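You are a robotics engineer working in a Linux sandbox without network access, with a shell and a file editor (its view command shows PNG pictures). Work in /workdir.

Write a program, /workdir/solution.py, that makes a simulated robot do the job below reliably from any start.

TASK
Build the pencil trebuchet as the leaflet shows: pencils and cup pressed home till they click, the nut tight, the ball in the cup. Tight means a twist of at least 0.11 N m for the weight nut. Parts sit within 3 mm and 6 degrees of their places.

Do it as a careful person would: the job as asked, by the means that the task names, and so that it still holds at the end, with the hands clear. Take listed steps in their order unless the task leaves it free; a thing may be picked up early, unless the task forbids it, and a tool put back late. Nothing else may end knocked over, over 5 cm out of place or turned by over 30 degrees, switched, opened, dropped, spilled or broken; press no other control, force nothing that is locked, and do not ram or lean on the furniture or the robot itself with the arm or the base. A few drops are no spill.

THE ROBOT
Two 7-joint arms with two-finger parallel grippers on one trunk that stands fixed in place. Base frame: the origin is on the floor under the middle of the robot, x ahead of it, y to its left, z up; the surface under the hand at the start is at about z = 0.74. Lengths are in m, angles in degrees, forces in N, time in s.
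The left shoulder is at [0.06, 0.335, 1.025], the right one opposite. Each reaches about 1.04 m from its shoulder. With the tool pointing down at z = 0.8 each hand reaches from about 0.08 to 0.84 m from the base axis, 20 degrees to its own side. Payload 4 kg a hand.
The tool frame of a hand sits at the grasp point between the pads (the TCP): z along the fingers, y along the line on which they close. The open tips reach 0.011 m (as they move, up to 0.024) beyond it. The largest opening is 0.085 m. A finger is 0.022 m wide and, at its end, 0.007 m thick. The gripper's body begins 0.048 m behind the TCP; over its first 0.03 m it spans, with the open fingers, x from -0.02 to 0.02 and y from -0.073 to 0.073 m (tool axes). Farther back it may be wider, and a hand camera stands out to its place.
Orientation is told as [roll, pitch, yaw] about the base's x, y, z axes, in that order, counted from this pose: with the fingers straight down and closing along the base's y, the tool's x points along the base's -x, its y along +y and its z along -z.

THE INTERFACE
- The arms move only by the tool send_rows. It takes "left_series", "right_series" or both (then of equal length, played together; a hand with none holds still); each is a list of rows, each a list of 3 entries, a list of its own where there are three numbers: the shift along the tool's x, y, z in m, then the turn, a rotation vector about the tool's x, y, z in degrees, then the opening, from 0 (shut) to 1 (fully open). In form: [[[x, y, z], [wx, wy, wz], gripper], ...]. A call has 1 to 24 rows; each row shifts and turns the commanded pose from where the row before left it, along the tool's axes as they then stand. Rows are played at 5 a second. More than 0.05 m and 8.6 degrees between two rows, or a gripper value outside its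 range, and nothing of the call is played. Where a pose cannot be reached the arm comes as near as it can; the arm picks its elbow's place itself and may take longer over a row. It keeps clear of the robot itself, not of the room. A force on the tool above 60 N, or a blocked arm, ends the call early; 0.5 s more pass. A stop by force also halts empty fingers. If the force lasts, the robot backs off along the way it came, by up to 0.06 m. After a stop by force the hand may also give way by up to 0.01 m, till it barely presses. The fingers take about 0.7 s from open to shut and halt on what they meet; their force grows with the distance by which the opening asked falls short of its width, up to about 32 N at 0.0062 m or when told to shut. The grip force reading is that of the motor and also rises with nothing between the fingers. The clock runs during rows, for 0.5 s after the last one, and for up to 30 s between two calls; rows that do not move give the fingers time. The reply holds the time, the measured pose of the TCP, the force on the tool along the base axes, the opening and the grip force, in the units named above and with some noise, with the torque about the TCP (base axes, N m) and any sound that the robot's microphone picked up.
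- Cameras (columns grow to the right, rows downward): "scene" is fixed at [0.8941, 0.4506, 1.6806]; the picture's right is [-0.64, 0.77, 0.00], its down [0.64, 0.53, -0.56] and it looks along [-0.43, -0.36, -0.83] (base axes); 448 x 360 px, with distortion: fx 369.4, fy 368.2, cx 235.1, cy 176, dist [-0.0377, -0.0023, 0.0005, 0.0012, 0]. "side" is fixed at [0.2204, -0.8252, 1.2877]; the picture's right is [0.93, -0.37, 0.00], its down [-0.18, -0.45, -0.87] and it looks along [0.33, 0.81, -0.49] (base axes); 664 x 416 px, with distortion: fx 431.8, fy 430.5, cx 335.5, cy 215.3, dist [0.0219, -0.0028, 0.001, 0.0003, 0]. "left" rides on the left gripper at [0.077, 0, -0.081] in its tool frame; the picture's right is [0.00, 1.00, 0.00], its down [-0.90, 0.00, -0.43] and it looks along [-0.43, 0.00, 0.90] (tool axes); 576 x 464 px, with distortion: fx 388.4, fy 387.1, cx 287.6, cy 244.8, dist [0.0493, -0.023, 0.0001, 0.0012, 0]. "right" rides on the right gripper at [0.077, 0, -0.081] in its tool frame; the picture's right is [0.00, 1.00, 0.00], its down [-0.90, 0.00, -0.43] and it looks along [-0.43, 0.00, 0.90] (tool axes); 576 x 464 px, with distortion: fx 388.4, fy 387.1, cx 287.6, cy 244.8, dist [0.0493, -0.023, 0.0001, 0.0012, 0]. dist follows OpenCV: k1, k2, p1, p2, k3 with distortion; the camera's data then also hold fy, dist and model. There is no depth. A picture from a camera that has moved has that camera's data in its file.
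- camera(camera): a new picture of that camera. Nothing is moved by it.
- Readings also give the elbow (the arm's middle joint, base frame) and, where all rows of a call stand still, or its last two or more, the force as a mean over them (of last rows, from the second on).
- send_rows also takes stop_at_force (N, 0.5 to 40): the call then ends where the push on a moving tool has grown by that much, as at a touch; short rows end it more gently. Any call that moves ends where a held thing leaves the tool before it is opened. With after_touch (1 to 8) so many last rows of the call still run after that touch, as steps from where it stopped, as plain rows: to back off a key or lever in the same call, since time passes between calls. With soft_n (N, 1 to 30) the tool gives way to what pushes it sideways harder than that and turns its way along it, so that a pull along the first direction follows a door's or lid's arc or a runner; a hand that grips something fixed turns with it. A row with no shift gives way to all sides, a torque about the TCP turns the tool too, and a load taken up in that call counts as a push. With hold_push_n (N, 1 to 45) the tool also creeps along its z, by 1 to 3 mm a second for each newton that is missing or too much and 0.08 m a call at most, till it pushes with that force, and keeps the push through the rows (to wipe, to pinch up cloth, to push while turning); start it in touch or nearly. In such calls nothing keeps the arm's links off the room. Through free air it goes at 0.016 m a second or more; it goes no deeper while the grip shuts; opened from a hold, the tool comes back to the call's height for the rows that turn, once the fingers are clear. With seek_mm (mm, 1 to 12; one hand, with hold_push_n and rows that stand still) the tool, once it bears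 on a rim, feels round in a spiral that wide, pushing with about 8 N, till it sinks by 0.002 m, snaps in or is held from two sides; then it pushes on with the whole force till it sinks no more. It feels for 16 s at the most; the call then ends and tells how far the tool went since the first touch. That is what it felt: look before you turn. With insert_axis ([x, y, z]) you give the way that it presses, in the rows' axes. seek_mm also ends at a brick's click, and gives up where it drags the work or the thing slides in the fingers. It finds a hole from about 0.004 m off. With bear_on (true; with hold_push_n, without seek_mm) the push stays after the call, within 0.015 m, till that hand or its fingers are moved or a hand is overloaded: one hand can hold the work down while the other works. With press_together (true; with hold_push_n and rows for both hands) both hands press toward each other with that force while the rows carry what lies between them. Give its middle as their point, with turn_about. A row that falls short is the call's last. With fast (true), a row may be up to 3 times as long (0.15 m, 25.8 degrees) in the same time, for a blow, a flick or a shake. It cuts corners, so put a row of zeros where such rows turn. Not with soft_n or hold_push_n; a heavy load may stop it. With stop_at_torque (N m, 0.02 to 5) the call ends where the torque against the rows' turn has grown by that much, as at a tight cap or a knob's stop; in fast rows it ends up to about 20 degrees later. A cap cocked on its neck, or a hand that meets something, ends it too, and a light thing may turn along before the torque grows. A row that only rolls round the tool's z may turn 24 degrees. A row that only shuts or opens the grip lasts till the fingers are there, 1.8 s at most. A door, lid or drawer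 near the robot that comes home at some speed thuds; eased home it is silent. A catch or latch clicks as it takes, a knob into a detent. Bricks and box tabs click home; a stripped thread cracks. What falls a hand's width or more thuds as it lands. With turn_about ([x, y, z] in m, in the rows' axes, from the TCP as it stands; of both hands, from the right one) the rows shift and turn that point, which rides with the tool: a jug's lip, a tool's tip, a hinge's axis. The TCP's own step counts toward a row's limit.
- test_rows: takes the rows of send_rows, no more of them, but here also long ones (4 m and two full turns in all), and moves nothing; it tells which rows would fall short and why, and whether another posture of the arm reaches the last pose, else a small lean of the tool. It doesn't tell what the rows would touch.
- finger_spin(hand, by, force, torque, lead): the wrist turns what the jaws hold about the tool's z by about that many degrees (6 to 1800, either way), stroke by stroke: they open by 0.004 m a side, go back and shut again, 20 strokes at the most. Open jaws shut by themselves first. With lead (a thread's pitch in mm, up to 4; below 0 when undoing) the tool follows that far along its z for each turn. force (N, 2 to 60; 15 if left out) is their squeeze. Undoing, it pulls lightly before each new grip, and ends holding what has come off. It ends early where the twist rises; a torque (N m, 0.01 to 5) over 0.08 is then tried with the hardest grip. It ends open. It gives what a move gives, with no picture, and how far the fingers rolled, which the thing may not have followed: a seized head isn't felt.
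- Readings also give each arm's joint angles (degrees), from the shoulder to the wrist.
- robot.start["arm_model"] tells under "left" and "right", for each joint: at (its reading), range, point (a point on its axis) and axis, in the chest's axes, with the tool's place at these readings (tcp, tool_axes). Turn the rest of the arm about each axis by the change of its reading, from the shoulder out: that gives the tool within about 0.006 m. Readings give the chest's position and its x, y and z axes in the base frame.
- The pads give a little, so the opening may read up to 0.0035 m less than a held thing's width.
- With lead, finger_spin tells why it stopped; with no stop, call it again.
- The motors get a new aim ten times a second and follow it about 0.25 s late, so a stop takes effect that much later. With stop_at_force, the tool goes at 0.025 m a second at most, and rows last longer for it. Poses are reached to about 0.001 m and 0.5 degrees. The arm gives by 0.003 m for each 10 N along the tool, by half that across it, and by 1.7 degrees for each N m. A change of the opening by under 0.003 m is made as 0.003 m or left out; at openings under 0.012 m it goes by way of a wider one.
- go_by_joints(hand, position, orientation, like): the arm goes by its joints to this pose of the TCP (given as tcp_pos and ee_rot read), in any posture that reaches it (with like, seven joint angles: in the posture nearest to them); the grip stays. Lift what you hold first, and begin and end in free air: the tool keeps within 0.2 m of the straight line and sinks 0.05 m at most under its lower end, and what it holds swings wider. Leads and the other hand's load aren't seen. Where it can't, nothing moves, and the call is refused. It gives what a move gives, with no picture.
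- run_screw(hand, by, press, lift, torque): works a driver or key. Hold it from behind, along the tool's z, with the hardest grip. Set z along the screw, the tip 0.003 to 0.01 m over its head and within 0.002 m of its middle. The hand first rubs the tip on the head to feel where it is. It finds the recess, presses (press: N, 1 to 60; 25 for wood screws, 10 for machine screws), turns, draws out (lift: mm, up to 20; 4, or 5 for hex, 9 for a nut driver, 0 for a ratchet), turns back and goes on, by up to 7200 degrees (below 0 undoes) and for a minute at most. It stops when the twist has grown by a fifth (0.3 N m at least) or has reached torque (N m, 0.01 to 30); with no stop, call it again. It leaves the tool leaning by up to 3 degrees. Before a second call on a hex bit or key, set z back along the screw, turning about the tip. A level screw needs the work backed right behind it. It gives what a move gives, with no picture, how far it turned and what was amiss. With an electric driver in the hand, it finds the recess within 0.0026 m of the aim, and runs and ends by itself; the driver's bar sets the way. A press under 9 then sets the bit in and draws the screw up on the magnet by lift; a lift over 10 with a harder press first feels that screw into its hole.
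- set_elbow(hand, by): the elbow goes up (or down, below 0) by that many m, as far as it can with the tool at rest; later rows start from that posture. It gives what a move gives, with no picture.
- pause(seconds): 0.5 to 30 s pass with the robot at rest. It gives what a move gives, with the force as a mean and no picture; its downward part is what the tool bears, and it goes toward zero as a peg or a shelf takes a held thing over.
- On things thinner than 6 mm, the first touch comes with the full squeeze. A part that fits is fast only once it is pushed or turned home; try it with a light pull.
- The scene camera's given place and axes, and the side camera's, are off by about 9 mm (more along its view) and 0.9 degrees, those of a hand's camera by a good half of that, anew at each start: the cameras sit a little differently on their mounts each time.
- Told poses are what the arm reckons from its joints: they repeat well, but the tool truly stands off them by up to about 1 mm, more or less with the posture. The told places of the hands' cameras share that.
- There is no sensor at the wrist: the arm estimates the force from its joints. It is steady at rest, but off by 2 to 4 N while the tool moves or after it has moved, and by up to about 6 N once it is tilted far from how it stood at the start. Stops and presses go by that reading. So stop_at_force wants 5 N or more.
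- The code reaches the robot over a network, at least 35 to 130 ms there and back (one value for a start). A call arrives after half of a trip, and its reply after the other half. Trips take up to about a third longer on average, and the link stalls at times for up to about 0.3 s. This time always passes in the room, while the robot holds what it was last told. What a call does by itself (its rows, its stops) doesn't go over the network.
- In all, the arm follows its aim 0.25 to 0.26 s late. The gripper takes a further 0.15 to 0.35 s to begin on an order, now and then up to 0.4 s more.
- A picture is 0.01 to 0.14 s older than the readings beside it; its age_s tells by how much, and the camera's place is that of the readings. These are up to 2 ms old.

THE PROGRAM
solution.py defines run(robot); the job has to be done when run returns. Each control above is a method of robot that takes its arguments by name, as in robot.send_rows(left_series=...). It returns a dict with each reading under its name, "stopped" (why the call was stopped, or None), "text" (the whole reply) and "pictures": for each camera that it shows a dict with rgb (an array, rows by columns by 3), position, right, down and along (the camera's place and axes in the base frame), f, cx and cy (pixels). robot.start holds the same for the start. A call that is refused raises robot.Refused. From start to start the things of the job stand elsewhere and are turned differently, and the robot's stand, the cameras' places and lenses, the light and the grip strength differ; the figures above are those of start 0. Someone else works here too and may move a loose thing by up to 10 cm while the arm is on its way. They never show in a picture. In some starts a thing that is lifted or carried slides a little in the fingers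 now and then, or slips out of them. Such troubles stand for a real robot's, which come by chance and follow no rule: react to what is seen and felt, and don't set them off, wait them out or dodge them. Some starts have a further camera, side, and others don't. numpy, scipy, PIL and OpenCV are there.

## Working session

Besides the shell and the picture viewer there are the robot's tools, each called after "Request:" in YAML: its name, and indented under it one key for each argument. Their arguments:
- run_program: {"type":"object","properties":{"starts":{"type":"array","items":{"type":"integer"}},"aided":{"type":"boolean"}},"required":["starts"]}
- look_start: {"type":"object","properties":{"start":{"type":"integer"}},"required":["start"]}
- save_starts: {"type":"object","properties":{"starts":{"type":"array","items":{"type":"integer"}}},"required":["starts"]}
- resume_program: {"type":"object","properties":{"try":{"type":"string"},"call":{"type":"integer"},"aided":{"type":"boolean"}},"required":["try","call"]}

Start 0 reads:
t: 0.0
left_tcp_pos: [0.4244, 0.1778, 1.0937]
left_ee_rot: [0.0, 0.1, 0.1]
left_ft_force: [0.0, 0.0, 0.0]
left_torque: [0.0, 0.0, 0.0]
left_grip_width: 0.0851
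left_grasp_force: 0.1
left_joint angles: [2.6, 13.0, -25.7, 84.2, 5.7, 84.1, 151.6]
left_elbow: [0.1519, 0.332, 1.4351]
right_tcp_pos: [0.5244, -0.138, 1.0007]
right_ee_rot: [0.1, 0.1, 0.3]
right_ft_force: [0.0, 0.0, 0.0]
right_torque: [0.0, 0.0, 0.0]
right_grip_width: 0.0851
right_grasp_force: 0.0
right_joint angles: [-0.5, 33.9, -40.1, 76.3, 21.5, 77.4, 140.9]
right_elbow: [0.292, -0.3388, 1.376]
chest position: [0.0001, -0.0, 1.0248]
chest axes: [[1.0, 0.0004, 0.0], [-0.0004, 1.0, 0.0], [0.0, 0.0, 1.0]]
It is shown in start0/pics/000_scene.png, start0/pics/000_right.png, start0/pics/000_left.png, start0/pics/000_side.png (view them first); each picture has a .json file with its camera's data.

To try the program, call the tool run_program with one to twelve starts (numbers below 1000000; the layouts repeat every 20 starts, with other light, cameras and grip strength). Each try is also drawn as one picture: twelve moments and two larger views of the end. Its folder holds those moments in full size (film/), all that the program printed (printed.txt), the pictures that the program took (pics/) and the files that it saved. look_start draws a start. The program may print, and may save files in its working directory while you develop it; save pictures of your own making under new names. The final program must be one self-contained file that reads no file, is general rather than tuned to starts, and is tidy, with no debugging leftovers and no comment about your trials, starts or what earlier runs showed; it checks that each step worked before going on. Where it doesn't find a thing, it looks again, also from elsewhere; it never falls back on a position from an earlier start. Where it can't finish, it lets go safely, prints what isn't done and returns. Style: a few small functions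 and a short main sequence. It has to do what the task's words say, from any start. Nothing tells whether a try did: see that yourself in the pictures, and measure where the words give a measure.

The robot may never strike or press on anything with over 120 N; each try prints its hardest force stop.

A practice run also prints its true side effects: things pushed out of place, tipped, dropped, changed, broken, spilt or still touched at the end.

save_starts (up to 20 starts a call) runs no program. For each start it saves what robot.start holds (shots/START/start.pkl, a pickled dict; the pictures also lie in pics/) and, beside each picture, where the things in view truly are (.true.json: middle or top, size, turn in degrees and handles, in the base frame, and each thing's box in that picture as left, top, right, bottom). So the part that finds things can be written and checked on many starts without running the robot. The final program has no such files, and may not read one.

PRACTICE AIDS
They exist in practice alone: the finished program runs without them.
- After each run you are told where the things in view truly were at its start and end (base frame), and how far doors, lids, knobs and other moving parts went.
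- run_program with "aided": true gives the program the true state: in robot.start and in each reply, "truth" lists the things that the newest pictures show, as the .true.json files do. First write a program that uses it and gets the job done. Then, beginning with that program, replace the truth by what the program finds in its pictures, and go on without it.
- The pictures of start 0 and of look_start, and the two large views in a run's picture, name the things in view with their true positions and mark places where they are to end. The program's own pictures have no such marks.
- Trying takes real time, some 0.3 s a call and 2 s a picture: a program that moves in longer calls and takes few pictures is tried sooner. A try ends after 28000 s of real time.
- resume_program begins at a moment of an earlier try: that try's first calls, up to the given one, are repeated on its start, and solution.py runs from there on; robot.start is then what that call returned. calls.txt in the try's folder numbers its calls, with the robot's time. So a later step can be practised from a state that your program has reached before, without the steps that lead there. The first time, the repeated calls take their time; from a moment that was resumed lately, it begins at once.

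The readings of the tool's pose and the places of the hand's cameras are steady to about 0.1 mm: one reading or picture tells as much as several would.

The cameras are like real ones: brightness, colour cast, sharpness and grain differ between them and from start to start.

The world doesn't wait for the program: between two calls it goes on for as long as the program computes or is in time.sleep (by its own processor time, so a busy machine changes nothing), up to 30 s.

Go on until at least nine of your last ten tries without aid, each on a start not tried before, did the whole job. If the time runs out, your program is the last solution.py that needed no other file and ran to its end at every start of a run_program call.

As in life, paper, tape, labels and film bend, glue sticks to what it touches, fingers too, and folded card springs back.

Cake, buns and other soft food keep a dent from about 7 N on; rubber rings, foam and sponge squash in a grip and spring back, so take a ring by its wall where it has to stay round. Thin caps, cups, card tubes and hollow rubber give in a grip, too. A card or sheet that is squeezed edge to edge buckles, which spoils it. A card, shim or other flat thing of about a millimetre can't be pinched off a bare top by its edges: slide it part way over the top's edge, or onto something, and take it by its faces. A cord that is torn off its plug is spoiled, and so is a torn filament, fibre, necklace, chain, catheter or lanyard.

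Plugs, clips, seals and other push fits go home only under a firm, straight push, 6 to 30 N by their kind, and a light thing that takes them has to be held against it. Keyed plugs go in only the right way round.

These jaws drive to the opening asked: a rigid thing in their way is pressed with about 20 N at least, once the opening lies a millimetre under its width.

```bash
cd /workdir; ls -laR . | head -50; cat start0/pics/*.json; nproc; free -g; python3 -c "import cv2, scipy, numpy; print(cv2.__version__, scipy.__version__, numpy.__version__)"
```

```text
.:
total 16
drwxr-xr-x  4 agent agent 4096 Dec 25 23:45 .
drwxr-xr-x 22 root  root  4096 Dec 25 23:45 ..
drwxr-xr-x  2 agent agent 4096 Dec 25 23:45 pics
drwxr-xr-x  3 agent agent 4096 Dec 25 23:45 start0

./pics:
total 8
drwxr-xr-x 2 agent agent 4096 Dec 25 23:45 .
drwxr-xr-x 4 agent agent 4096 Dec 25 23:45 ..

./start0:
total 12
drwxr-xr-x 3 agent agent 4096 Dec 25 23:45 .
drwxr-xr-x 4 agent agent 4096 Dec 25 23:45 ..
drwxr-xr-x 2 agent agent 4096 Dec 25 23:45 pics

./start0/pics:
total 1504
drwxr-xr-x 2 agent agent   4096 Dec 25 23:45 .
drwxr-xr-x 3 agent agent   4096 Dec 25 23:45 ..
-rw-r--r-- 1 agent agent    271 Jan  1  1970 000_left.json
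-rw-r--r-- 1 agent agent 421579 Jan  1  1970 000_left.png
-rw-r--r-- 1 agent agent    273 Jan  1  1970 000_right.json
-rw-r--r-- 1 agent agent 394719 Jan  1  1970 000_right.png
-rw-r--r-- 1 agent agent    276 Jan  1  1970 000_scene.json
-rw-r--r-- 1 agent agent 278651 Jan  1  1970 000_scene.png
-rw-r--r-- 1 agent agent    276 Jan  1  1970 000_side.json
-rw-r--r-- 1 agent agent 411749 Jan  1  1970 000_side.png
{"position": [0.3476, 0.1769, 1.1759], "right": [-0.0004, 1.0, 0.0019], "down": [0.903, -0.0006, 0.4296], "along": [0.4296, 0.0019, -0.903], "f": 388.4, "cx": 287.6, "cy": 244.8, "fy": 387.1, "dist": [0.0493, -0.023, 0.0001, 0.0012, 0], "model": "radial", "age_s": 0.046}{"position": [0.4479, -0.1396, 1.0815], "right": [-0.0046, 1.0, 0.0038], "down": [0.9034, 0.0026, 0.4289], "along": [0.4289, 0.0054, -0.9034], "f": 388.4, "cx": 287.6, "cy": 244.8, "fy": 387.1, "dist": [0.0493, -0.023, 0.0001, 0.0012, 0], "model": "radial", "age_s": 0.044}{"position": [0.8941, 0.4506, 1.6806], "right": [-0.6391, 0.7692, 0.0], "down": [0.6383, 0.5303, -0.558], "along": [-0.4292, -0.3566, -0.8298], "f": 369.4, "cx": 235.1, "cy": 176.0, "fy": 368.2, "dist": [-0.0377, -0.0023, 0.0005, 0.0012, 0], "model": "radial", "age_s": 0.023}{"position": [0.2204, -0.8252, 1.2877], "right": [0.9273, -0.3742, 0.0], "down": [-0.1824, -0.4521, -0.8731], "along": [0.3267, 0.8097, -0.4875], "f": 431.8, "cx": 335.5, "cy": 215.3, "fy": 430.5, "dist": [0.0219, -0.0028, 0.001, 0.0003, 0], "model": "radial", "age_s": 0.018}2
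               total        used        free      shared  buff/cache   available
Mem:               3           0           3           0           0           3
Swap:              0           0           0
4.12.0 1.16.1 2.3.5
```

View /workdir/start0/pics/000_scene.png

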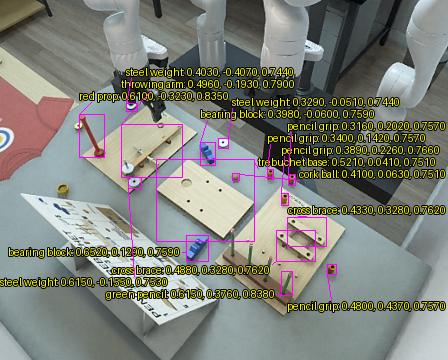

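View /workdir/start0/pics/000_right.png

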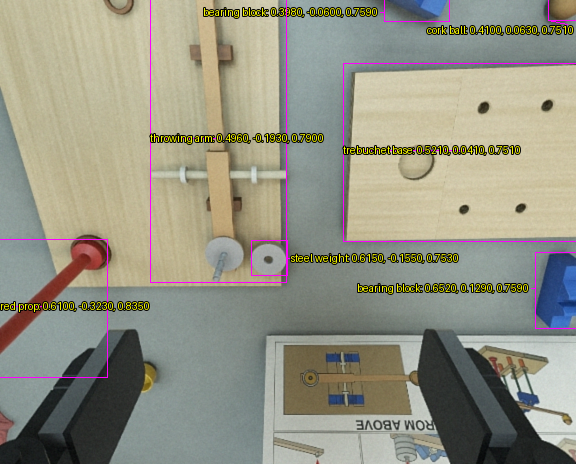

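View /workdir/start0/pics/000_left.png

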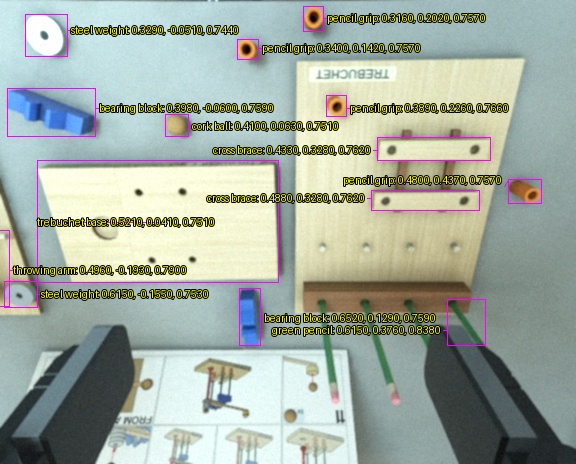

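View /workdir/start0/pics/000_side.png

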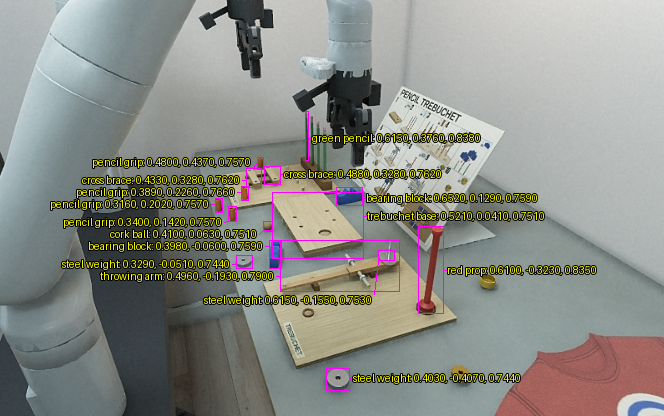

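Request:
save_starts:
  starts: [0,1,2,3,4,5,6,7,8,9,10,11,12,13,14,15,16,17,18,19]

```text
shots/0: start.pkl, pics/000_scene.true.json, pics/000_right.true.json, pics/000_left.true.json, pics/000_side.true.json
shots/1: start.pkl, pics/000_scene.true.json, pics/000_right.true.json, pics/000_left.true.json, pics/000_side.true.json
shots/2: start.pkl, pics/000_scene.true.json, pics/000_right.true.json, pics/000_left.true.json, pics/000_side.true.json
shots/3: start.pkl, pics/000_scene.true.json, pics/000_right.true.json, pics/000_left.true.json, pics/000_side.true.json
shots/4: start.pkl, pics/000_scene.true.json, pics/000_right.true.json, pics/000_left.true.json, pics/000_side.true.json
shots/5: start.pkl, pics/000_scene.true.json, pics/000_right.true.json, pics/000_left.true.json, pics/000_side.true.json
shots/6: start.pkl, pics/000_scene.true.json, pics/000_right.true.json, pics/000_left.true.json, pics/000_side.true.json
shots/7: start.pkl, pics/000_scene.true.json, pics/000_right.true.json, pics/000_left.true.json, pics/000_side.true.json
shots/8: start.pkl, pics/000_scene.true.json, pics/000_right.true.json, pics/000_left.true.json, pics/000_side.true.json
shots/9: start.pkl, pics/000_scene.true.json, pics/000_right.true.json, pics/000_left.true.json, pics/000_side.true.json
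shots/10: start.pkl, pics/000_scene.true.json, pics/000_right.true.json, pics/000_left.true.json, pics/000_side.true.json
shots/11: start.pkl, pics/000_scene.true.json, pics/000_right.true.json, pics/000_left.true.json, pics/000_side.true.json
shots/12: start.pkl, pics/000_scene.true.json, pics/000_right.true.json, pics/000_left.true.json, pics/000_side.true.json
shots/13: start.pkl, pics/000_scene.true.json, pics/000_right.true.json, pics/000_left.true.json, pics/000_side.true.json
shots/14: start.pkl, pics/000_scene.true.json, pics/000_right.true.json, pics/000_left.true.json, pics/000_side.true.json
shots/15: start.pkl, pics/000_scene.true.json, pics/000_right.true.json, pics/000_left.true.json, pics/000_side.true.json
shots/16: start.pkl, pics/000_scene.true.json, pics/000_right.true.json, pics/000_left.true.json, pics/000_side.true.json
shots/17: start.pkl, pics/000_scene.true.json, pics/000_right.true.json, pics/000_left.true.json, pics/000_side.true.json
shots/18: start.pkl, pics/000_scene.true.json, pics/000_right.true.json, pics/000_left.true.json, pics/000_side.true.json
shots/19: start.pkl, pics/000_scene.true.json, pics/000_right.true.json, pics/000_left.true.json, pics/000_side.true.json
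```

```bash
cd /workdir; ls -R shots/0; for c in scene right left side; do echo $c; cat shots/0/pics/000_$c.true.json; echo; done; python3 -c "
import pickle
d=pickle.load(open('shots/0/start.pkl','rb'))
for k,v in d.items():
    if k=='pictures':
        for c,p in v.items(): print(c,{kk:(vv if kk!='rgb' else vv.shape) for kk,vv in p.items()})
    else: print(k,':',v)
"
```

```text
shots/0:
pics
start.pkl

shots/0/pics:
000_left.json
000_left.png
000_left.true.json
000_right.json
000_right.png
000_right.true.json
000_scene.json
000_scene.png
000_scene.true.json
000_side.json
000_side.png
000_side.true.json
scene
{"time_s": 0.0, "things": [{"name": "trebuchet base", "centre": [0.521, 0.041, 0.751], "size": [0.25, 0.14, 0.022], "yaw": -89.0, "tilt": 0, "foot_top_z": [0.74, 0.762], "box": [156, 159, 254, 241]}, {"name": "pencil grip", "centre": [0.389, 0.226, 0.766], "size": [0.016, 0.015, 0.034], "yaw": -56.0, "tilt": 0, "foot_top_z": [0.749, 0.783], "box": [281, 193, 288, 205]}, {"name": "pencil grip", "centre": [0.34, 0.142, 0.757], "size": [0.016, 0.015, 0.034], "yaw": 161.0, "tilt": 0, "foot_top_z": [0.74, 0.774], "box": [267, 169, 273, 179]}, {"name": "pencil grip", "centre": [0.316, 0.202, 0.757], "size": [0.016, 0.015, 0.034], "yaw": 176.0, "tilt": 0, "foot_top_z": [0.74, 0.774], "box": [288, 174, 295, 185]}, {"name": "pencil grip", "centre": [0.48, 0.437, 0.757], "size": [0.016, 0.015, 0.034], "yaw": 170.0, "tilt": 0, "foot_top_z": [0.74, 0.774], "box": [327, 264, 336, 274]}, {"name": "cross brace", "centre": [0.488, 0.328, 0.762], "size": [0.02, 0.11, 0.011], "yaw": 0.0, "tilt": 0, "foot_top_z": [0.757, 0.768], "box": [276, 230, 315, 261]}, {"name": "bearing block", "centre": [0.652, 0.129, 0.759], "size": [0.07, 0.018, 0.039], "yaw": 4.0, "tilt": 0, "foot_top_z":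 [0.74, 0.779], "box": [186, 235, 208, 261]}, {"name": "cross brace", "centre": [0.433, 0.328, 0.762], "size": [0.02, 0.11, 0.011], "yaw": 0.0, "tilt": 0, "foot_top_z": [0.757, 0.768], "box": [287, 217, 326, 246]}, {"name": "bearing block", "centre": [0.398, -0.06, 0.759], "size": [0.07, 0.018, 0.039], "yaw": 68.0, "tilt": 0, "foot_top_z": [0.74, 0.779], "box": [200, 142, 215, 165]}, {"name": "red prop", "centre": [0.61, -0.323, 0.835], "size": [0.028, 0.028, 0.172], "yaw": -90.0, "tilt": 0, "foot_top_z": [0.749, 0.921], "box": [79, 114, 104, 157]}, {"name": "throwing arm", "centre": [0.496, -0.193, 0.79], "size": [0.248, 0.11, 0.06], "yaw": 0.0, "tilt": 0, "foot_top_z": [0.76, 0.82], "box": [121, 124, 182, 177]}, {"name": "steel weight", "centre": [0.403, -0.407, 0.744], "size": [0.034, 0.032, 0.009], "yaw": 69.0, "tilt": 0, "foot_top_z": [0.74, 0.749], "box": [126, 103, 137, 111]}, {"name": "steel weight", "centre": [0.615, -0.155, 0.753], "size": [0.034, 0.032, 0.009], "yaw": 89.0, "tilt": 0, "foot_top_z": [0.749, 0.758], "box": [128, 177, 141, 188]}, {"name": "steel weight", "centre": [0.329, -0.051, 0.744], "size": [0.034, 0.032, 0.009], "yaw": -77.0, "tilt": 0, "foot_top_z": [0.74, 0.749], "box": [218, 138, 228, 148]}, {"name": "cork ball", "centre": [0.41, 0.063, 0.751], "size": [0.022, 0.022, 0.022], "yaw": 79.0, "tilt": 0, "foot_top_z": [0.74, 0.762], "box": [232, 173, 239, 180]}, {"name": "green pencil", "centre": [0.615, 0.376, 0.838], "size": [0.008, 0.007, 0.175], "yaw": -90.0, "tilt": 0, "foot_top_z": [0.751, 0.926], "box": [281, 271, 292, 295]}]}
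right
{"time_s": 0.0, "things": [{"name": "trebuchet base", "centre": [0.521, 0.041, 0.751], "size": [0.25, 0.14, 0.022], "yaw": -89.0, "tilt": 0, "foot_top_z": [0.74, 0.762], "box": [343, 63, 599, 241]}, {"name": "pencil grip", "centre": [0.389, 0.226, 0.766], "size": [0.016, 0.015, 0.034], "yaw": -56.0, "tilt": 0, "foot_top_z": [0.749, 0.783]}, {"name": "pencil grip", "centre": [0.34, 0.142, 0.757], "size": [0.016, 0.015, 0.034], "yaw": 161.0, "tilt": 0, "foot_top_z": [0.74, 0.774]}, {"name": "pencil grip", "centre": [0.316, 0.202, 0.757], "size": [0.016, 0.015, 0.034], "yaw": 176.0, "tilt": 0, "foot_top_z": [0.74, 0.774]}, {"name": "pencil grip", "centre": [0.48, 0.437, 0.757], "size": [0.016, 0.015, 0.034], "yaw": 170.0, "tilt": 0, "foot_top_z": [0.74, 0.774]}, {"name": "cross brace", "centre": [0.488, 0.328, 0.762], "size": [0.02, 0.11, 0.011], "yaw": 0.0, "tilt": 0, "foot_top_z": [0.757, 0.768]}, {"name": "bearing block", "centre": [0.652, 0.129, 0.759], "size": [0.07, 0.018, 0.039], "yaw": 4.0, "tilt": 0, "foot_top_z": [0.74, 0.779], "box": [535, 252, 590, 328]}, {"name": "cross brace", "centre": [0.433, 0.328, 0.762], "size": [0.02, 0.11, 0.011], "yaw": 0.0, "tilt": 0, "foot_top_z": [0.757, 0.768]}, {"name": "bearing block", "centre": [0.398, -0.06, 0.759], "size": [0.07, 0.018, 0.039], "yaw": 68.0, "tilt": 0, "foot_top_z": [0.74, 0.779], "box": [384, -2, 449, 21]}, {"name": "red prop", "centre": [0.61, -0.323, 0.835], "size": [0.028, 0.028, 0.172], "yaw": -90.0, "tilt": 0, "foot_top_z": [0.749, 0.921], "box": [-22, 239, 107, 377]}, {"name": "throwing arm", "centre": [0.496, -0.193, 0.79], "size": [0.248, 0.11, 0.06], "yaw": 0.0, "tilt": 0, "foot_top_z": [0.76, 0.82], "box": [150, -1, 286, 282]}, {"name": "steel weight", "centre": [0.403, -0.407, 0.744], "size":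 [0.034, 0.032, 0.009], "yaw": 69.0, "tilt": 0, "foot_top_z": [0.74, 0.749]}, {"name": "steel weight", "centre": [0.615, -0.155, 0.753], "size": [0.034, 0.032, 0.009], "yaw": 89.0, "tilt": 0, "foot_top_z": [0.749, 0.758], "box": [251, 240, 287, 275]}, {"name": "steel weight", "centre": [0.329, -0.051, 0.744], "size": [0.034, 0.032, 0.009], "yaw": -77.0, "tilt": 0, "foot_top_z": [0.74, 0.749]}, {"name": "cork ball", "centre": [0.41, 0.063, 0.751], "size": [0.022, 0.022, 0.022], "yaw": 79.0, "tilt": 0, "foot_top_z": [0.74, 0.762], "box": [548, -4, 586, 20]}, {"name": "green pencil", "centre": [0.615, 0.376, 0.838], "size": [0.008, 0.007, 0.175], "yaw": -90.0, "tilt": 0, "foot_top_z": [0.751, 0.926]}]}
left
{"time_s": 0.0, "things": [{"name": "trebuchet base", "centre": [0.521, 0.041, 0.751], "size": [0.25, 0.14, 0.022], "yaw": -89.0, "tilt": 0, "foot_top_z": [0.74, 0.762], "box": [37, 160, 278, 282]}, {"name": "pencil grip", "centre": [0.389, 0.226, 0.766], "size": [0.016, 0.015, 0.034], "yaw": -56.0, "tilt": 0, "foot_top_z": [0.749, 0.783], "box": [326, 95, 346, 116]}, {"name": "pencil grip", "centre": [0.34, 0.142, 0.757], "size": [0.016, 0.015, 0.034], "yaw": 161.0, "tilt": 0, "foot_top_z": [0.74, 0.774], "box": [237, 39, 258, 59]}, {"name": "pencil grip", "centre": [0.316, 0.202, 0.757], "size": [0.016, 0.015, 0.034], "yaw": 176.0, "tilt": 0, "foot_top_z": [0.74, 0.774], "box": [303, 6, 323, 31]}, {"name": "pencil grip", "centre": [0.48, 0.437, 0.757], "size": [0.016, 0.015, 0.034], "yaw": 170.0, "tilt": 0, "foot_top_z": [0.74, 0.774], "box": [508, 179, 541, 203]}, {"name": "cross brace", "centre": [0.488, 0.328, 0.762], "size": [0.02, 0.11, 0.011], "yaw": 0.0, "tilt": 0, "foot_top_z": [0.757, 0.768], "box": [371, 190, 479, 210]}, {"name": "bearing block", "centre": [0.652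, 0.129, 0.759], "size": [0.07, 0.018, 0.039], "yaw": 4.0, "tilt": 0, "foot_top_z": [0.74, 0.779], "box": [239, 288, 260, 345]}, {"name": "cross brace", "centre": [0.433, 0.328, 0.762], "size": [0.02, 0.11, 0.011], "yaw": 0.0, "tilt": 0, "foot_top_z": [0.757, 0.768], "box": [377, 137, 490, 160]}, {"name": "bearing block", "centre": [0.398, -0.06, 0.759], "size": [0.07, 0.018, 0.039], "yaw": 68.0, "tilt": 0, "foot_top_z": [0.74, 0.779], "box": [7, 88, 95, 136]}, {"name": "red prop", "centre": [0.61, -0.323, 0.835], "size": [0.028, 0.028, 0.172], "yaw": -90.0, "tilt": 0, "foot_top_z": [0.749, 0.921]}, {"name": "throwing arm", "centre": [0.496, -0.193, 0.79], "size": [0.248, 0.11, 0.06], "yaw": 0.0, "tilt": 0, "foot_top_z": [0.76, 0.82], "box": [-21, 230, 9, 306]}, {"name": "steel weight", "centre": [0.403, -0.407, 0.744], "size": [0.034, 0.032, 0.009], "yaw": 69.0, "tilt": 0, "foot_top_z": [0.74, 0.749]}, {"name": "steel weight", "centre": [0.615, -0.155, 0.753], "size": [0.034, 0.032, 0.009], "yaw": 89.0, "tilt": 0, "foot_top_z": [0.749, 0.758], "box": [4, 281, 37, 307]}, {"name": "steel weight", "centre": [0.329, -0.051, 0.744], "size": [0.034, 0.032, 0.009], "yaw": -77.0, "tilt": 0, "foot_top_z": [0.74, 0.749], "box": [25, 14, 67, 56]}, {"name": "cork ball", "centre": [0.41, 0.063, 0.751], "size": [0.022, 0.022, 0.022], "yaw": 79.0, "tilt": 0, "foot_top_z": [0.74, 0.762], "box": [165, 114, 188, 136]}, {"name": "green pencil", "centre": [0.615, 0.376, 0.838], "size": [0.008, 0.007, 0.175], "yaw": -90.0, "tilt": 0, "foot_top_z": [0.751, 0.926], "box": [447, 299, 485, 345]}]}
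side
{"time_s": 0.0, "things": [{"name": "trebuchet base", "centre": [0.521, 0.041, 0.751], "size": [0.25, 0.14, 0.022], "yaw": -89.0, "tilt": 0, "foot_top_z": [0.74, 0.762], "box": [272, 192, 363, 258]}, {"name": "pencil grip", "centre": [0.389, 0.226, 0.766], "size": [0.016, 0.015, 0.034], "yaw": -56.0, "tilt": 0, "foot_top_z": [0.749, 0.783], "box": [241, 186, 248, 200]}, {"name": "pencil grip", "centre": [0.34, 0.142, 0.757], "size": [0.016, 0.015, 0.034], "yaw": 161.0, "tilt": 0, "foot_top_z": [0.74, 0.774], "box": [228, 206, 236, 221]}, {"name": "pencil grip", "centre": [0.316, 0.202, 0.757], "size": [0.016, 0.015, 0.034], "yaw": 176.0, "tilt": 0, "foot_top_z": [0.74, 0.774], "box": [215, 198, 222, 212]}, {"name": "pencil grip", "centre": [0.48, 0.437, 0.757], "size": [0.016, 0.015, 0.034], "yaw": 170.0, "tilt": 0, "foot_top_z": [0.74, 0.774], "box": [257, 157, 263, 169]}, {"name": "cross brace", "centre": [0.488, 0.328, 0.762], "size": [0.02, 0.11, 0.011], "yaw": 0.0, "tilt": 0, "foot_top_z": [0.757, 0.768], "box": [264, 166, 280, 184]}, {"name": "bearing block", "centre": [0.652, 0.129, 0.759], "size": [0.07, 0.018, 0.039], "yaw": 4.0, "tilt": 0, "foot_top_z": [0.74, 0.779], "box": [336, 187, 362, 205]}, {"name": "cross brace", "centre": [0.433, 0.328, 0.762], "size": [0.02, 0.11, 0.011], "yaw": 0.0, "tilt": 0, "foot_top_z": [0.757, 0.768], "box": [246, 168, 261, 187]}, {"name": "bearing block", "centre": [0.398, -0.06, 0.759], "size": [0.07, 0.018, 0.039], "yaw": 68.0, "tilt": 0, "foot_top_z": [0.74, 0.779], "box": [269, 240, 281, 268]}, {"name": "red prop", "centre": [0.61, -0.323, 0.835], "size": [0.028, 0.028, 0.172], "yaw": -90.0, "tilt": 0, "foot_top_z": [0.749, 0.921], "box": [418, 226, 443, 313]}, {"name": "throwing arm", "centre": [0.496, -0.193, 0.79],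 "size": [0.248, 0.11, 0.06], "yaw": 0.0, "tilt": 0, "foot_top_z": [0.76, 0.82], "box": [280, 240, 399, 291]}, {"name": "steel weight", "centre": [0.403, -0.407, 0.744], "size": [0.034, 0.032, 0.009], "yaw": 69.0, "tilt": 0, "foot_top_z": [0.74, 0.749], "box": [326, 368, 349, 390]}, {"name": "steel weight", "centre": [0.615, -0.155, 0.753], "size": [0.034, 0.032, 0.009], "yaw": 89.0, "tilt": 0, "foot_top_z": [0.749, 0.758], "box": [378, 250, 394, 260]}, {"name": "steel weight", "centre": [0.329, -0.051, 0.744], "size": [0.034, 0.032, 0.009], "yaw": -77.0, "tilt": 0, "foot_top_z": [0.74, 0.749], "box": [236, 255, 252, 268]}, {"name": "cork ball", "centre": [0.41, 0.063, 0.751], "size": [0.022, 0.022, 0.022], "yaw": 79.0, "tilt": 0, "foot_top_z": [0.74, 0.762], "box": [263, 221, 272, 230]}, {"name": "green pencil", "centre": [0.615, 0.376, 0.838], "size": [0.008, 0.007, 0.175], "yaw": -90.0, "tilt": 0, "foot_top_z": [0.751, 0.926], "box": [305, 111, 308, 160]}]}
stopped : None
text : t: 0.0
left_tcp_pos: [0.4244, 0.1778, 1.0937]
left_ee_rot: [0.0, 0.1, 0.1]
left_ft_force: [0.0, 0.0, 0.0]
left_torque: [0.0, 0.0, 0.0]
left_grip_width: 0.0851
left_grasp_force: 0.1
left_joint angles: [2.6, 13.0, -25.7, 84.2, 5.7, 84.1, 151.6]
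left_elbow: [0.1519, 0.332, 1.4351]
right_tcp_pos: [0.5244, -0.138, 1.0007]
right_ee_rot: [0.1, 0.1, 0.3]
right_ft_force: [0.0, 0.0, 0.0]
right_torque: [0.0, 0.0, 0.0]
right_grip_width: 0.0851
right_grasp_force: 0.0
right_joint angles: [-0.5, 33.9, -40.1, 76.3, 21.5, 77.4, 140.9]
right_elbow: [0.292, -0.3388, 1.376]
chest position: [0.0001, -0.0, 1.0248]
chest axes: [[1.0, 0.0004, 0.0], [-0.0004, 1.0, 0.0], [0.0, 0.0, 1.0]]
t : 0.0
left_tcp_pos : [0.4244, 0.1778, 1.0937]
left_ee_rot : [0.0, 0.1, 0.1]
left_ft_force : [0.0, 0.0, 0.0]
left_torque : [0.0, 0.0, 0.0]
left_grip_width : 0.0851
left_grasp_force : 0.1
left_joint angles : [2.6, 13.0, -25.7, 84.2, 5.7, 84.1, 151.6]
left_elbow : [0.1519, 0.332, 1.4351]
right_tcp_pos : [0.5244, -0.138, 1.0007]
right_ee_rot : [0.1, 0.1, 0.3]
right_ft_force : [0.0, 0.0, 0.0]
right_torque : [0.0, 0.0, 0.0]
right_grip_width : 0.0851
right_grasp_force : 0.0
right_joint angles : [-0.5, 33.9, -40.1, 76.3, 21.5, 77.4, 140.9]
right_elbow : [0.292, -0.3388, 1.376]
chest position : [0.0001, -0.0, 1.0248]
chest axes : [[1.0, 0.0004, 0.0], [-0.0004, 1.0, 0.0], [0.0, 0.0, 1.0]]
scene {'position': array([0.8941, 0.4506, 1.6806]), 'right': array([-0.6391,  0.7692,  0.    ]), 'down': array([ 0.6383,  0.5303, -0.558 ]), 'along': array([-0.4292, -0.3566, -0.8298]), 'f': 369.4, 'cx': 235.1, 'cy': 176.0, 'fy': 368.2, 'dist': array([-0.0377, -0.0023,  0.0005,  0.0012,  0.    ]), 'model': 'radial', 'age_s': 0.023, 'rgb': (360, 448, 3)}
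right {'position': array([ 0.4479, -0.1396,  1.0815]), 'right': array([-0.0046,  1.    ,  0.0038]), 'down': array([0.9034, 0.0026, 0.4289]), 'along': array([ 0.4289,  0.0054, -0.9034]), 'f': 388.4, 'cx': 287.6, 'cy': 244.8, 'fy': 387.1, 'dist': array([ 0.0493, -0.023 ,  0.0001,  0.0012,  0.    ]), 'model': 'radial', 'age_s': 0.044, 'rgb': (464, 576, 3)}
left {'position': array([0.3476, 0.1769, 1.1759]), 'right': array([-4.0e-04,  1.0e+00,  1.9e-03]), 'down': array([ 9.030e-01, -6.000e-04,  4.296e-01]), 'along': array([ 0.4296,  0.0019, -0.903 ]), 'f': 388.4, 'cx': 287.6, 'cy': 244.8, 'fy': 387.1, 'dist': array([ 0.0493, -0.023 ,  0.0001,  0.0012,  0.    ]), 'model': 'radial', 'age_s': 0.046, 'rgb': (464, 576, 3)}
side {'position': array([ 0.2204, -0.8252,  1.2877]), 'right': array([ 0.9273, -0.3742,  0.    ]), 'down': array([-0.1824, -0.4521, -0.8731]), 'along': array([ 0.3267,  0.8097, -0.4875]), 'f': 431.8, 'cx': 335.5, 'cy': 215.3, 'fy': 430.5, 'dist': array([ 0.0219, -0.0028,  0.001 ,  0.0003,  0.    ]), 'model': 'radial', 'age_s': 0.018, 'rgb': (416, 664, 3)}
arm_model : {'left': {'at': [2.58, 13.04, -25.73, 84.21, 5.65, 84.1, 151.64], 'range': [[-175.0, 175.0], [-126.0, 126.0], [-175.0, 175.0], [2.0, 145.0], [-175.0, 175.0], [-117.0, 117.0], [-175.0, 175.0]], 'point': [[0.06, 0.33, -0.1284], [0.0602, 0.3354, 0.0], [0.108, 0.3396, 0.205], [0.1524, 0.3318, 0.4105], [0.332, 0.2279, 0.3895], [0.4246, 0.1777, 0.3785], [0.4244, 0.1777, 0.211]], 'axis': [[0.0, 0.0, -1.0], [0.0451, 0.999, 0.0], [0.2254, -0.0102, 0.9742], [0.4631, 0.8809, -0.0979], [0.8755, -0.4718, -0.1039], [0.4744, 0.8803, 0.0], [-0.0009, 0.0005, -1.0]], 'slides': [False, False, False, False, False, False, False], 'tcp': [0.4243, 0.1777, 0.069], 'tool_axes': [[-1.0, -0.0008, 0.0009], [-0.0008, 1.0, 0.0005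], [-0.0009, 0.0005, -1.0]]}, 'right': {'at': [-0.5, 33.95, -40.13, 76.27, 21.47, 77.4, 140.93], 'range': [[-175.0, 175.0], [-126.0, 126.0], [-175.0, 175.0], [2.0, 145.0], [-175.0, 175.0], [-117.0, 117.0], [-175.0, 175.0]], 'point': [[0.06, -0.33, -0.1284], [0.06, -0.3354, 0.0], [0.1774, -0.3428, 0.1745], [0.2915, -0.3389, 0.3513], [0.4453, -0.2048, 0.3082], [0.5251, -0.1391, 0.2852], [0.5247, -0.1385, 0.1177]], 'axis': [[0.0, 0.0, 1.0], [0.0087, 1.0, 0.0], [-0.5584, 0.0048, -0.8296], [-0.528, 0.7692, 0.3599], [-0.7541, -0.6196, 0.2178], [-0.6343, 0.7731, 0.0029], [0.0017, -0.0024, 1.0]], 'slides': [False, False, False, False, False, False, False], 'tcp': [0.5244, -0.1382, -0.0243], 'tool_axes': [[-1.0, -0.0052, 0.0016], [-0.0052, 1.0, 0.0024], [-0.0017, 0.0024, -1.0]]}}
```

```bash
cd /workdir; python3 -c "
import pickle, json
for s in range(20):
    d=pickle.load(open(f'shots/{s}/start.pkl','rb'))
    print('---',s, list(d['pictures'].keys()), d['left_tcp_pos'], d['right_tcp_pos'], d['chest position'])
    t=json.load(open(f'shots/{s}/pics/000_scene.true.json'))
    for th in t['things']:
        print('   ',th['name'],th['centre'],th['size'],th['yaw'],th['tilt'])
" | head -150
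```

```text
--- 0 ['scene', 'right', 'left', 'side'] [0.4244, 0.1778, 1.0937] [0.5244, -0.138, 1.0007] [0.0001, -0.0, 1.0248]
    trebuchet base [0.521, 0.041, 0.751] [0.25, 0.14, 0.022] -89.0 0
    pencil grip [0.389, 0.226, 0.766] [0.016, 0.015, 0.034] -56.0 0
    pencil grip [0.34, 0.142, 0.757] [0.016, 0.015, 0.034] 161.0 0
    pencil grip [0.316, 0.202, 0.757] [0.016, 0.015, 0.034] 176.0 0
    pencil grip [0.48, 0.437, 0.757] [0.016, 0.015, 0.034] 170.0 0
    cross brace [0.488, 0.328, 0.762] [0.02, 0.11, 0.011] 0.0 0
    bearing block [0.652, 0.129, 0.759] [0.07, 0.018, 0.039] 4.0 0
    cross brace [0.433, 0.328, 0.762] [0.02, 0.11, 0.011] 0.0 0
    bearing block [0.398, -0.06, 0.759] [0.07, 0.018, 0.039] 68.0 0
    red prop [0.61, -0.323, 0.835] [0.028, 0.028, 0.172] -90.0 0
    throwing arm [0.496, -0.193, 0.79] [0.248, 0.11, 0.06] 0.0 0
    steel weight [0.403, -0.407, 0.744] [0.034, 0.032, 0.009] 69.0 0
    steel weight [0.615, -0.155, 0.753] [0.034, 0.032, 0.009] 89.0 0
    steel weight [0.329, -0.051, 0.744] [0.034, 0.032, 0.009] -77.0 0
    cork ball [0.41, 0.063, 0.751] [0.022, 0.022, 0.022] 79.0 0
    green pencil [0.615, 0.376, 0.838] [0.008, 0.007, 0.175] -90.0 0
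--- 1 ['scene', 'right', 'left', 'side'] [0.5019, 0.2071, 1.0283] [0.4181, -0.1915, 1.078] [-0.0, -0.0002, 1.0249]
    trebuchet base [0.493, -0.014, 0.751] [0.25, 0.14, 0.022] -90.0 0
    pencil grip [0.609, 0.286, 0.748] [0.016, 0.015, 0.034] 91.0 90
    pencil grip [0.598, 0.114, 0.757] [0.016, 0.015, 0.034] 41.0 0
    pencil grip [0.525, 0.22, 0.766] [0.016, 0.015, 0.034] -115.0 0
    pencil grip [0.308, -0.055, 0.757] [0.016, 0.015, 0.034] -62.0 0
    cross brace [0.425, 0.302, 0.762] [0.02, 0.11, 0.011] 1.0 0
    bearing block [0.37, 0.069, 0.759] [0.07, 0.018, 0.039] -39.0 0
    cross brace [0.37, 0.301, 0.762] [0.02, 0.11, 0.011] 1.0 0
    bearing block [0.329, 0.396, 0.766] [0.07, 0.018, 0.039] 73.0 11
    red prop [0.56, -0.373, 0.835] [0.028, 0.028, 0.172] -90.0 0
    throwing arm [0.446, -0.243, 0.79] [0.248, 0.11, 0.06] 0.0 0
    steel weight [0.412, -0.207, 0.753] [0.034, 0.032, 0.009] -123.0 0
    steel weight [0.337, -0.468, 0.744] [0.034, 0.032, 0.009] 100.0 0
    steel weight [0.582, -0.468, 0.744] [0.034, 0.032, 0.009] -12.0 0
    cork ball [0.368, -0.143, 0.751] [0.022, 0.022, 0.022] 58.0 0
    green pencil [0.551, 0.351, 0.838] [0.008, 0.007, 0.175] -89.0 0
--- 2 ['scene', 'right', 'left', 'side'] [0.4512, 0.3033, 1.0943] [0.4531, -0.0759, 1.0288] [-0.0001, -0.0001, 1.0247]
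    trebuchet base [0.415, 0.022, 0.751] [0.25, 0.14, 0.022] -90.0 0
    pencil grip [0.565, 0.296, 0.757] [0.016, 0.015, 0.034] 90.0 0
    pencil grip [0.528, 0.123, 0.757] [0.016, 0.015, 0.034] -48.0 0
    pencil grip [0.517, 0.003, 0.757] [0.016, 0.015, 0.034] -30.0 0
    pencil grip [0.595, 0.379, 0.757] [0.016, 0.015, 0.034] 33.0 0
    cross brace [0.388, 0.328, 0.762] [0.02, 0.11, 0.011] 0.0 0
    bearing block [0.44, 0.441, 0.749] [0.07, 0.018, 0.039] 10.0 90
    cross brace [0.333, 0.328, 0.762] [0.02, 0.11, 0.011] 0.0 0
    bearing block [0.254, 0.232, 0.768] [0.07, 0.018, 0.039] -49.0 0
    red prop [0.502, -0.304, 0.835] [0.028, 0.028, 0.172] -88.0 0
    throwing arm [0.384, -0.178, 0.79] [0.248, 0.11, 0.06] 2.0 0
    steel weight [0.308, -0.07, 0.744] [0.034, 0.032, 0.009] 83.0 0
    steel weight [0.547, -0.217, 0.75] [0.034, 0.032, 0.009] 131.0 22
    steel weight [0.254, -0.426, 0.744] [0.034, 0.032, 0.009] -45.0 0
    cork ball [0.233, -0.02, 0.751] [0.022, 0.022, 0.022] 115.0 0
    green pencil [0.515, 0.376, 0.838] [0.008, 0.007, 0.175] -90.0 0
--- 3 ['scene', 'right', 'left', 'side'] [0.4164, 0.1955, 1.0952] [0.4102, -0.2079, 1.0893] [-0.0001, 0.0001, 1.0247]
    trebuchet base [0.565, -0.028, 0.751] [0.25, 0.14, 0.022] -90.0 0
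    pencil grip [0.534, 0.344, 0.766] [0.016, 0.015, 0.034] 19.0 0
    pencil grip [0.698, 0.305, 0.748] [0.016, 0.015, 0.034] -92.0 90
    pencil grip [0.42, 0.403, 0.757] [0.016, 0.015, 0.034] -165.0 0
    pencil grip [0.418, 0.136, 0.766] [0.016, 0.015, 0.034] -5.0 0
    cross brace [0.516, 0.264, 0.762] [0.02, 0.11, 0.011] 3.0 0
    bearing block [0.796, 0.284, 0.759] [0.07, 0.018, 0.039] -123.0 0
    cross brace [0.461, 0.261, 0.762] [0.02, 0.11, 0.011] 3.0 0
    bearing block [0.437, 0.068, 0.759] [0.07, 0.018, 0.039] -165.0 0
    red prop [0.66, -0.373, 0.835] [0.028, 0.028, 0.172] -90.0 0
    throwing arm [0.546, -0.243, 0.79] [0.248, 0.11, 0.06] 0.0 0
    steel weight [0.741, -0.345, 0.744] [0.034, 0.032, 0.009] 180.0 0
    steel weight [0.425, -0.055, 0.744] [0.034, 0.032, 0.009] -177.0 0
    steel weight [0.587, -0.294, 0.753] [0.034, 0.032, 0.009] -179.0 0
    cork ball [0.792, -0.43, 0.751] [0.022, 0.022, 0.022] -144.0 0
    green pencil [0.64, 0.319, 0.838] [0.008, 0.007, 0.175] -87.0 0
--- 4 ['scene', 'right', 'left', 'side'] [0.4981, 0.3812, 1.0124] [0.5175, -0.1667, 1.0173] [0.0001, 0.0002, 1.0249]
    trebuchet base [0.415, 0.072, 0.751] [0.25, 0.14, 0.022] -90.0 0
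    pencil grip [0.263, 0.361, 0.766] [0.016, 0.015, 0.034] -115.0 0
    pencil grip [0.247, 0.44, 0.766] [0.016, 0.015, 0.034] 102.0 0
    pencil grip [0.255, 0.055, 0.757] [0.016, 0.015, 0.034] -110.0 0
    pencil grip [0.652, 0.439, 0.757] [0.016, 0.015, 0.034] 163.0 0
    cross brace [0.369, 0.377, 0.762] [0.02, 0.11, 0.011] 2.0 0
    bearing block [0.234, 0.218, 0.766] [0.07, 0.018, 0.039] 82.0 11
    cross brace [0.314, 0.375, 0.762] [0.02, 0.11, 0.011] 2.0 0
    bearing block [0.31, 0.158, 0.759] [0.07, 0.018, 0.039] -75.0 0
    red prop [0.51, -0.273, 0.835] [0.028, 0.028, 0.172] -90.0 0
    throwing arm [0.396, -0.143, 0.79] [0.248, 0.11, 0.06] 0.0 0
    steel weight [0.482, -0.1, 0.753] [0.034, 0.032, 0.009] 41.0 0
    steel weight [0.444, -0.237, 0.753] [0.034, 0.032, 0.009] 76.0 0
    steel weight [0.391, -0.382, 0.744] [0.034, 0.032, 0.009] -37.0 0
    cork ball [0.217, -0.017, 0.751] [0.022, 0.022, 0.022] -154.0 0
    green pencil [0.494, 0.431, 0.838] [0.008, 0.007, 0.175] -88.0 0
--- 5 ['scene', 'right', 'left', 'side'] [0.4405, 0.1305, 1.1079] [0.4169, -0.1951, 1.0889] [-0.0001, -0.0, 1.0248]
    trebuchet base [0.419, 0.064, 0.751] [0.25, 0.14, 0.022] -92.0 0
    pencil grip [0.59, 0.306, 0.757] [0.016, 0.015, 0.034] 148.0 0
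    pencil grip [0.495, 0.219, 0.757] [0.016, 0.015, 0.034] 152.0 0
    pencil grip [0.262, 0.179, 0.757] [0.016, 0.015, 0.034] -9.0 0
    pencil grip [0.556, 0.031, 0.757] [0.016, 0.015, 0.034] -131.0 0
    cross brace [0.388, 0.378, 0.762] [0.02, 0.11, 0.011] 0.0 0
    bearing block [0.292, 0.107, 0.759] [0.07, 0.018, 0.039] -106.0 0
    cross brace [0.333, 0.378, 0.762] [0.02, 0.11, 0.011] 0.0 0
    bearing block [0.281, -0.042, 0.759] [0.07, 0.018, 0.039] 8.0 0
    red prop [0.51, -0.273, 0.835] [0.028, 0.028, 0.172] -90.0 0
    throwing arm [0.396, -0.143, 0.79] [0.248, 0.11, 0.06] 0.0 0
    steel weight [0.309, -0.104, 0.753] [0.034, 0.032, 0.009] -13.0 0
    steel weight [0.662, -0.226, 0.744] [0.034, 0.032, 0.009] 93.0 0
    steel weight [0.488, -0.221, 0.753] [0.034, 0.032, 0.009] -31.0 0
    cork ball [0.403, -0.403, 0.751] [0.022, 0.022, 0.022] -169.0 0
    green pencil [0.515, 0.426, 0.838] [0.008, 0.007, 0.175] -90.0 0
--- 6 ['scene', 'right', 'left', 'side'] [0.4898, 0.235, 1.061] [0.4424, -0.1249, 1.0989] [-0.0001, -0.0002, 1.0247]
    trebuchet base [0.572, 0.071, 0.751] [0.25, 0.14, 0.022] -84.0 0
    pencil grip [0.426, 0.371, 0.766] [0.016, 0.015, 0.034] 61.0 0
    pencil grip [0.723, 0.395, 0.757] [0.016, 0.015, 0.034] 112.0 0
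    pencil grip [0.58, 0.488, 0.748] [0.016, 0.015, 0.034] -14.0 90
    pencil grip [0.444, 0.003, 0.757] [0.016, 0.015, 0.034] -48.0 0
    cross brace [0.524, 0.384, 0.762] [0.02, 0.11, 0.011] -1.0 0
    bearing block [0.421, 0.06, 0.759] [0.07, 0.018, 0.039] 2.0 0
    cross brace [0.469, 0.385, 0.762] [0.02, 0.11, 0.011] -1.0 0
    bearing block [0.456, 0.157, 0.759] [0.07, 0.018, 0.039] 85.0 0
    red prop [0.66, -0.273, 0.835] [0.028, 0.028, 0.172] -90.0 0
    throwing arm [0.546, -0.143, 0.79] [0.248, 0.11, 0.06] 0.0 0
    steel weight [0.519, -0.112, 0.753] [0.034, 0.032, 0.009] 109.0 0
    steel weight [0.8, -0.268, 0.744] [0.034, 0.032, 0.009] 80.0 0
    steel weight [0.59, -0.296, 0.753] [0.034, 0.032, 0.009] 25.0 0
    cork ball [0.368, -0.155, 0.751] [0.022, 0.022, 0.022] -123.0 0
    green pencil [0.651, 0.431, 0.838] [0.008, 0.007, 0.175] -91.0 0
--- 7 ['scene', 'right', 'left', 'side'] [0.389, 0.2456, 1.1074] [0.4349, -0.1495, 1.099] [-0.0001, -0.0001, 1.0248]
    trebuchet base [0.565, 0.022, 0.751] [0.25, 0.14, 0.022] -90.0 0
    pencil grip [0.723, 0.118, 0.757] [0.016, 0.015, 0.034] -47.0 0
    pencil grip [0.679, 0.079, 0.757] [0.016, 0.015, 0.034] -142.0 0
    pencil grip [0.629, 0.34, 0.766] [0.016, 0.015, 0.034] -153.0 0
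    pencil grip [0.692, 0.234, 0.766] [0.016, 0.015, 0.034] 13.0 0
    cross brace [0.538, 0.328, 0.762] [0.02, 0.11, 0.011] 0.0 0
    bearing block [0.408, 0.283, 0.768] [0.07, 0.018, 0.039] 119.0 0
    cross brace [0.483, 0.328, 0.762] [0.02, 0.11, 0.011] 0.0 0
    bearing block [0.527, 0.459, 0.759] [0.07, 0.018, 0.039] -55.0 0
    red prop [0.66, -0.323, 0.835] [0.028, 0.028, 0.172] -90.0 0
    throwing arm [0.546, -0.193, 0.79] [0.248, 0.11, 0.06] 0.0 0
    steel weight [0.702, -0.022, 0.744] [0.034, 0.032, 0.009] 65.0 0
    steel weight [0.406, -0.443, 0.744] [0.034, 0.032, 0.009] -133.0 0
    steel weight [0.405, -0.018, 0.744] [0.034, 0.032, 0.009] -78.0 0
    cork ball [0.586, -0.33, 0.76] [0.022, 0.022, 0.022] -130.0 0
    green pencil [0.665, 0.376, 0.838] [0.008, 0.007, 0.175] -90.0 0
--- 8 ['scene', 'right', 'left', 'side'] [0.525, 0.1401, 1.005] [0.554, -0.3456, 1.0004] [0.0, -0.0002, 1.0248]
    trebuchet base [0.515, -0.021, 0.751] [0.25, 0.14, 0.022] -87.0 0
    pencil grip [0.545, 0.292, 0.766] [0.016, 0.015, 0.034] 14.0 0
    pencil grip [0.41, 0.101, 0.757] [0.016, 0.015, 0.034] -106.0 0
    pencil grip [0.641, -0.098, 0.757] [0.016, 0.015, 0.034] -149.0 0
    pencil grip [0.396, -0.079, 0.757] [0.016, 0.015, 0.034] -51.0 0
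    cross brace [0.488, 0.278, 0.762] [0.02, 0.11, 0.011] 0.0 0
    bearing block [0.778, 0.213, 0.759] [0.07, 0.018, 0.039] 3.0 0
    cross brace [0.433, 0.278, 0.762] [0.02, 0.11, 0.011] 0.0 0
    bearing block [0.349, 0.058, 0.759] [0.07, 0.018, 0.039] -87.0 0
    red prop [0.61, -0.373, 0.835] [0.028, 0.028, 0.172] -90.0 0
    throwing arm [0.496, -0.243, 0.79] [0.248, 0.11, 0.06] 0.0 0
    steel weight [0.681, -0.17, 0.744] [0.034, 0.032, 0.009] -91.0 0
    steel weight [0.655, -0.239, 0.752] [0.034, 0.032, 0.009] -120.0 28Exception ignored on flushing sys.stdout:
BrokenPipeError: [Errno 32] Broken pipe
```

View /workdir/shots/0/pics/000_side.png

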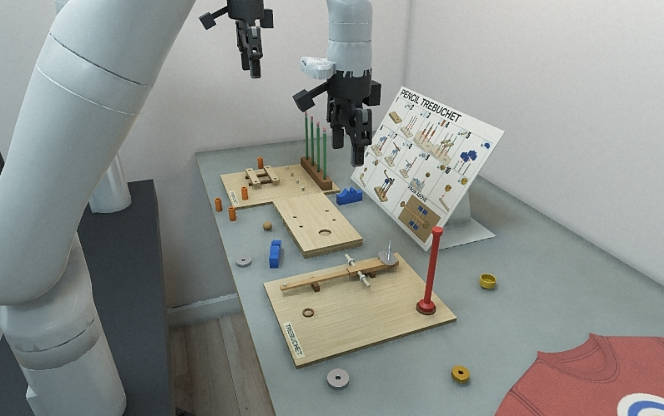

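```bash
mkdir -p /workdir/dev && cd /workdir && cat > dev/lib0.py <<'EOF'
import numpy as np, cv2, pickle, time
from scipy.spatial.transform import Rotation as Rot
R0 = np.diag([-1.0, 1.0, -1.0])
def rpy2R(rpy): return Rot.from_euler('xyz', rpy, degrees=True).as_matrix() @ R0
def R2rpy(R): return Rot.from_matrix(R @ R0).as_euler('xyz', degrees=True)
CAM_T = np.array([0.077, 0, -0.081])
class Bot:
    def __init__(s, robot):
        s.r = robot; s.last = robot.start; s.n = 0
        s.cmd = {h: s.pose(h) for h in ('left', 'right')}
        s.grip = {h: min(1.0, robot.start[h + '_grip_width'] / 0.085) for h in ('left', 'right')}
    def pose(s, h): return np.array(s.last[h + '_tcp_pos']), rpy2R(s.last[h + '_ee_rot'])
    def move(s, h, p, R=None, g=None, step=0.04, turn=8, **kw):
        p0, Ra = s.cmd[h]
        R = Ra if R is None else R
        p = np.array(p, float)
        g = s.grip[h] if g is None else g
        rv = Rot.from_matrix(Ra.T @ R).as_rotvec()
        n = int(max(1, np.ceil(np.linalg.norm(p - p0) / step), np.ceil(np.degrees(np.linalg.norm(rv)) / turn)))
        rows = []; Rc = Ra
        for i in range(n):
            rows.append([(Rc.T @ (p - p0) / n).tolist(), np.degrees(rv / n).tolist(), float(g)])
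            Rc = Rc @ Rot.from_rotvec(rv / n).as_matrix()
        for i in range(0, n, 24):
            s.last = s.r.send_rows(**{h + '_series': rows[i:i + 24]}, **kw)
            if s.last['stopped']: break
        s.grip[h] = g
        s.cmd[h] = (p, R) if not s.last['stopped'] else s.pose(h)
        return s.last
    def shot(s, cam, name):
        r = s.r.camera(camera=cam)
        pic = r['pictures'][cam]
        pickle.dump(pic, open(name + '.pkl', 'wb'))
        cv2.imwrite(name + '.png', pic['rgb'][..., ::-1])
        return pic
EOF
cat dev/lib0.py > solution.py; cat >> solution.py <<'EOF'
def run(robot):
    b = Bot(robot)
    print([m for m in dir(robot) if not m.startswith('_')])
    r = b.move('left', [0.42, 0.35, 1.10])
    print(r['text']); print(r.keys(), r['pictures'].keys())
    r = b.move('right', [0.60, 0.04, 1.02], rpy2R([0, -25, 0]))
    print(r['text'])
    b.shot('right', 'leaf0')
    r = b.move('right', [0.66, 0.04, 0.96], rpy2R([0, -25, 0]))
    print(r['text'])
    b.shot('right', 'leaf1')
    b.shot('side', 'side1')
EOF
```

```text
(no output)
```

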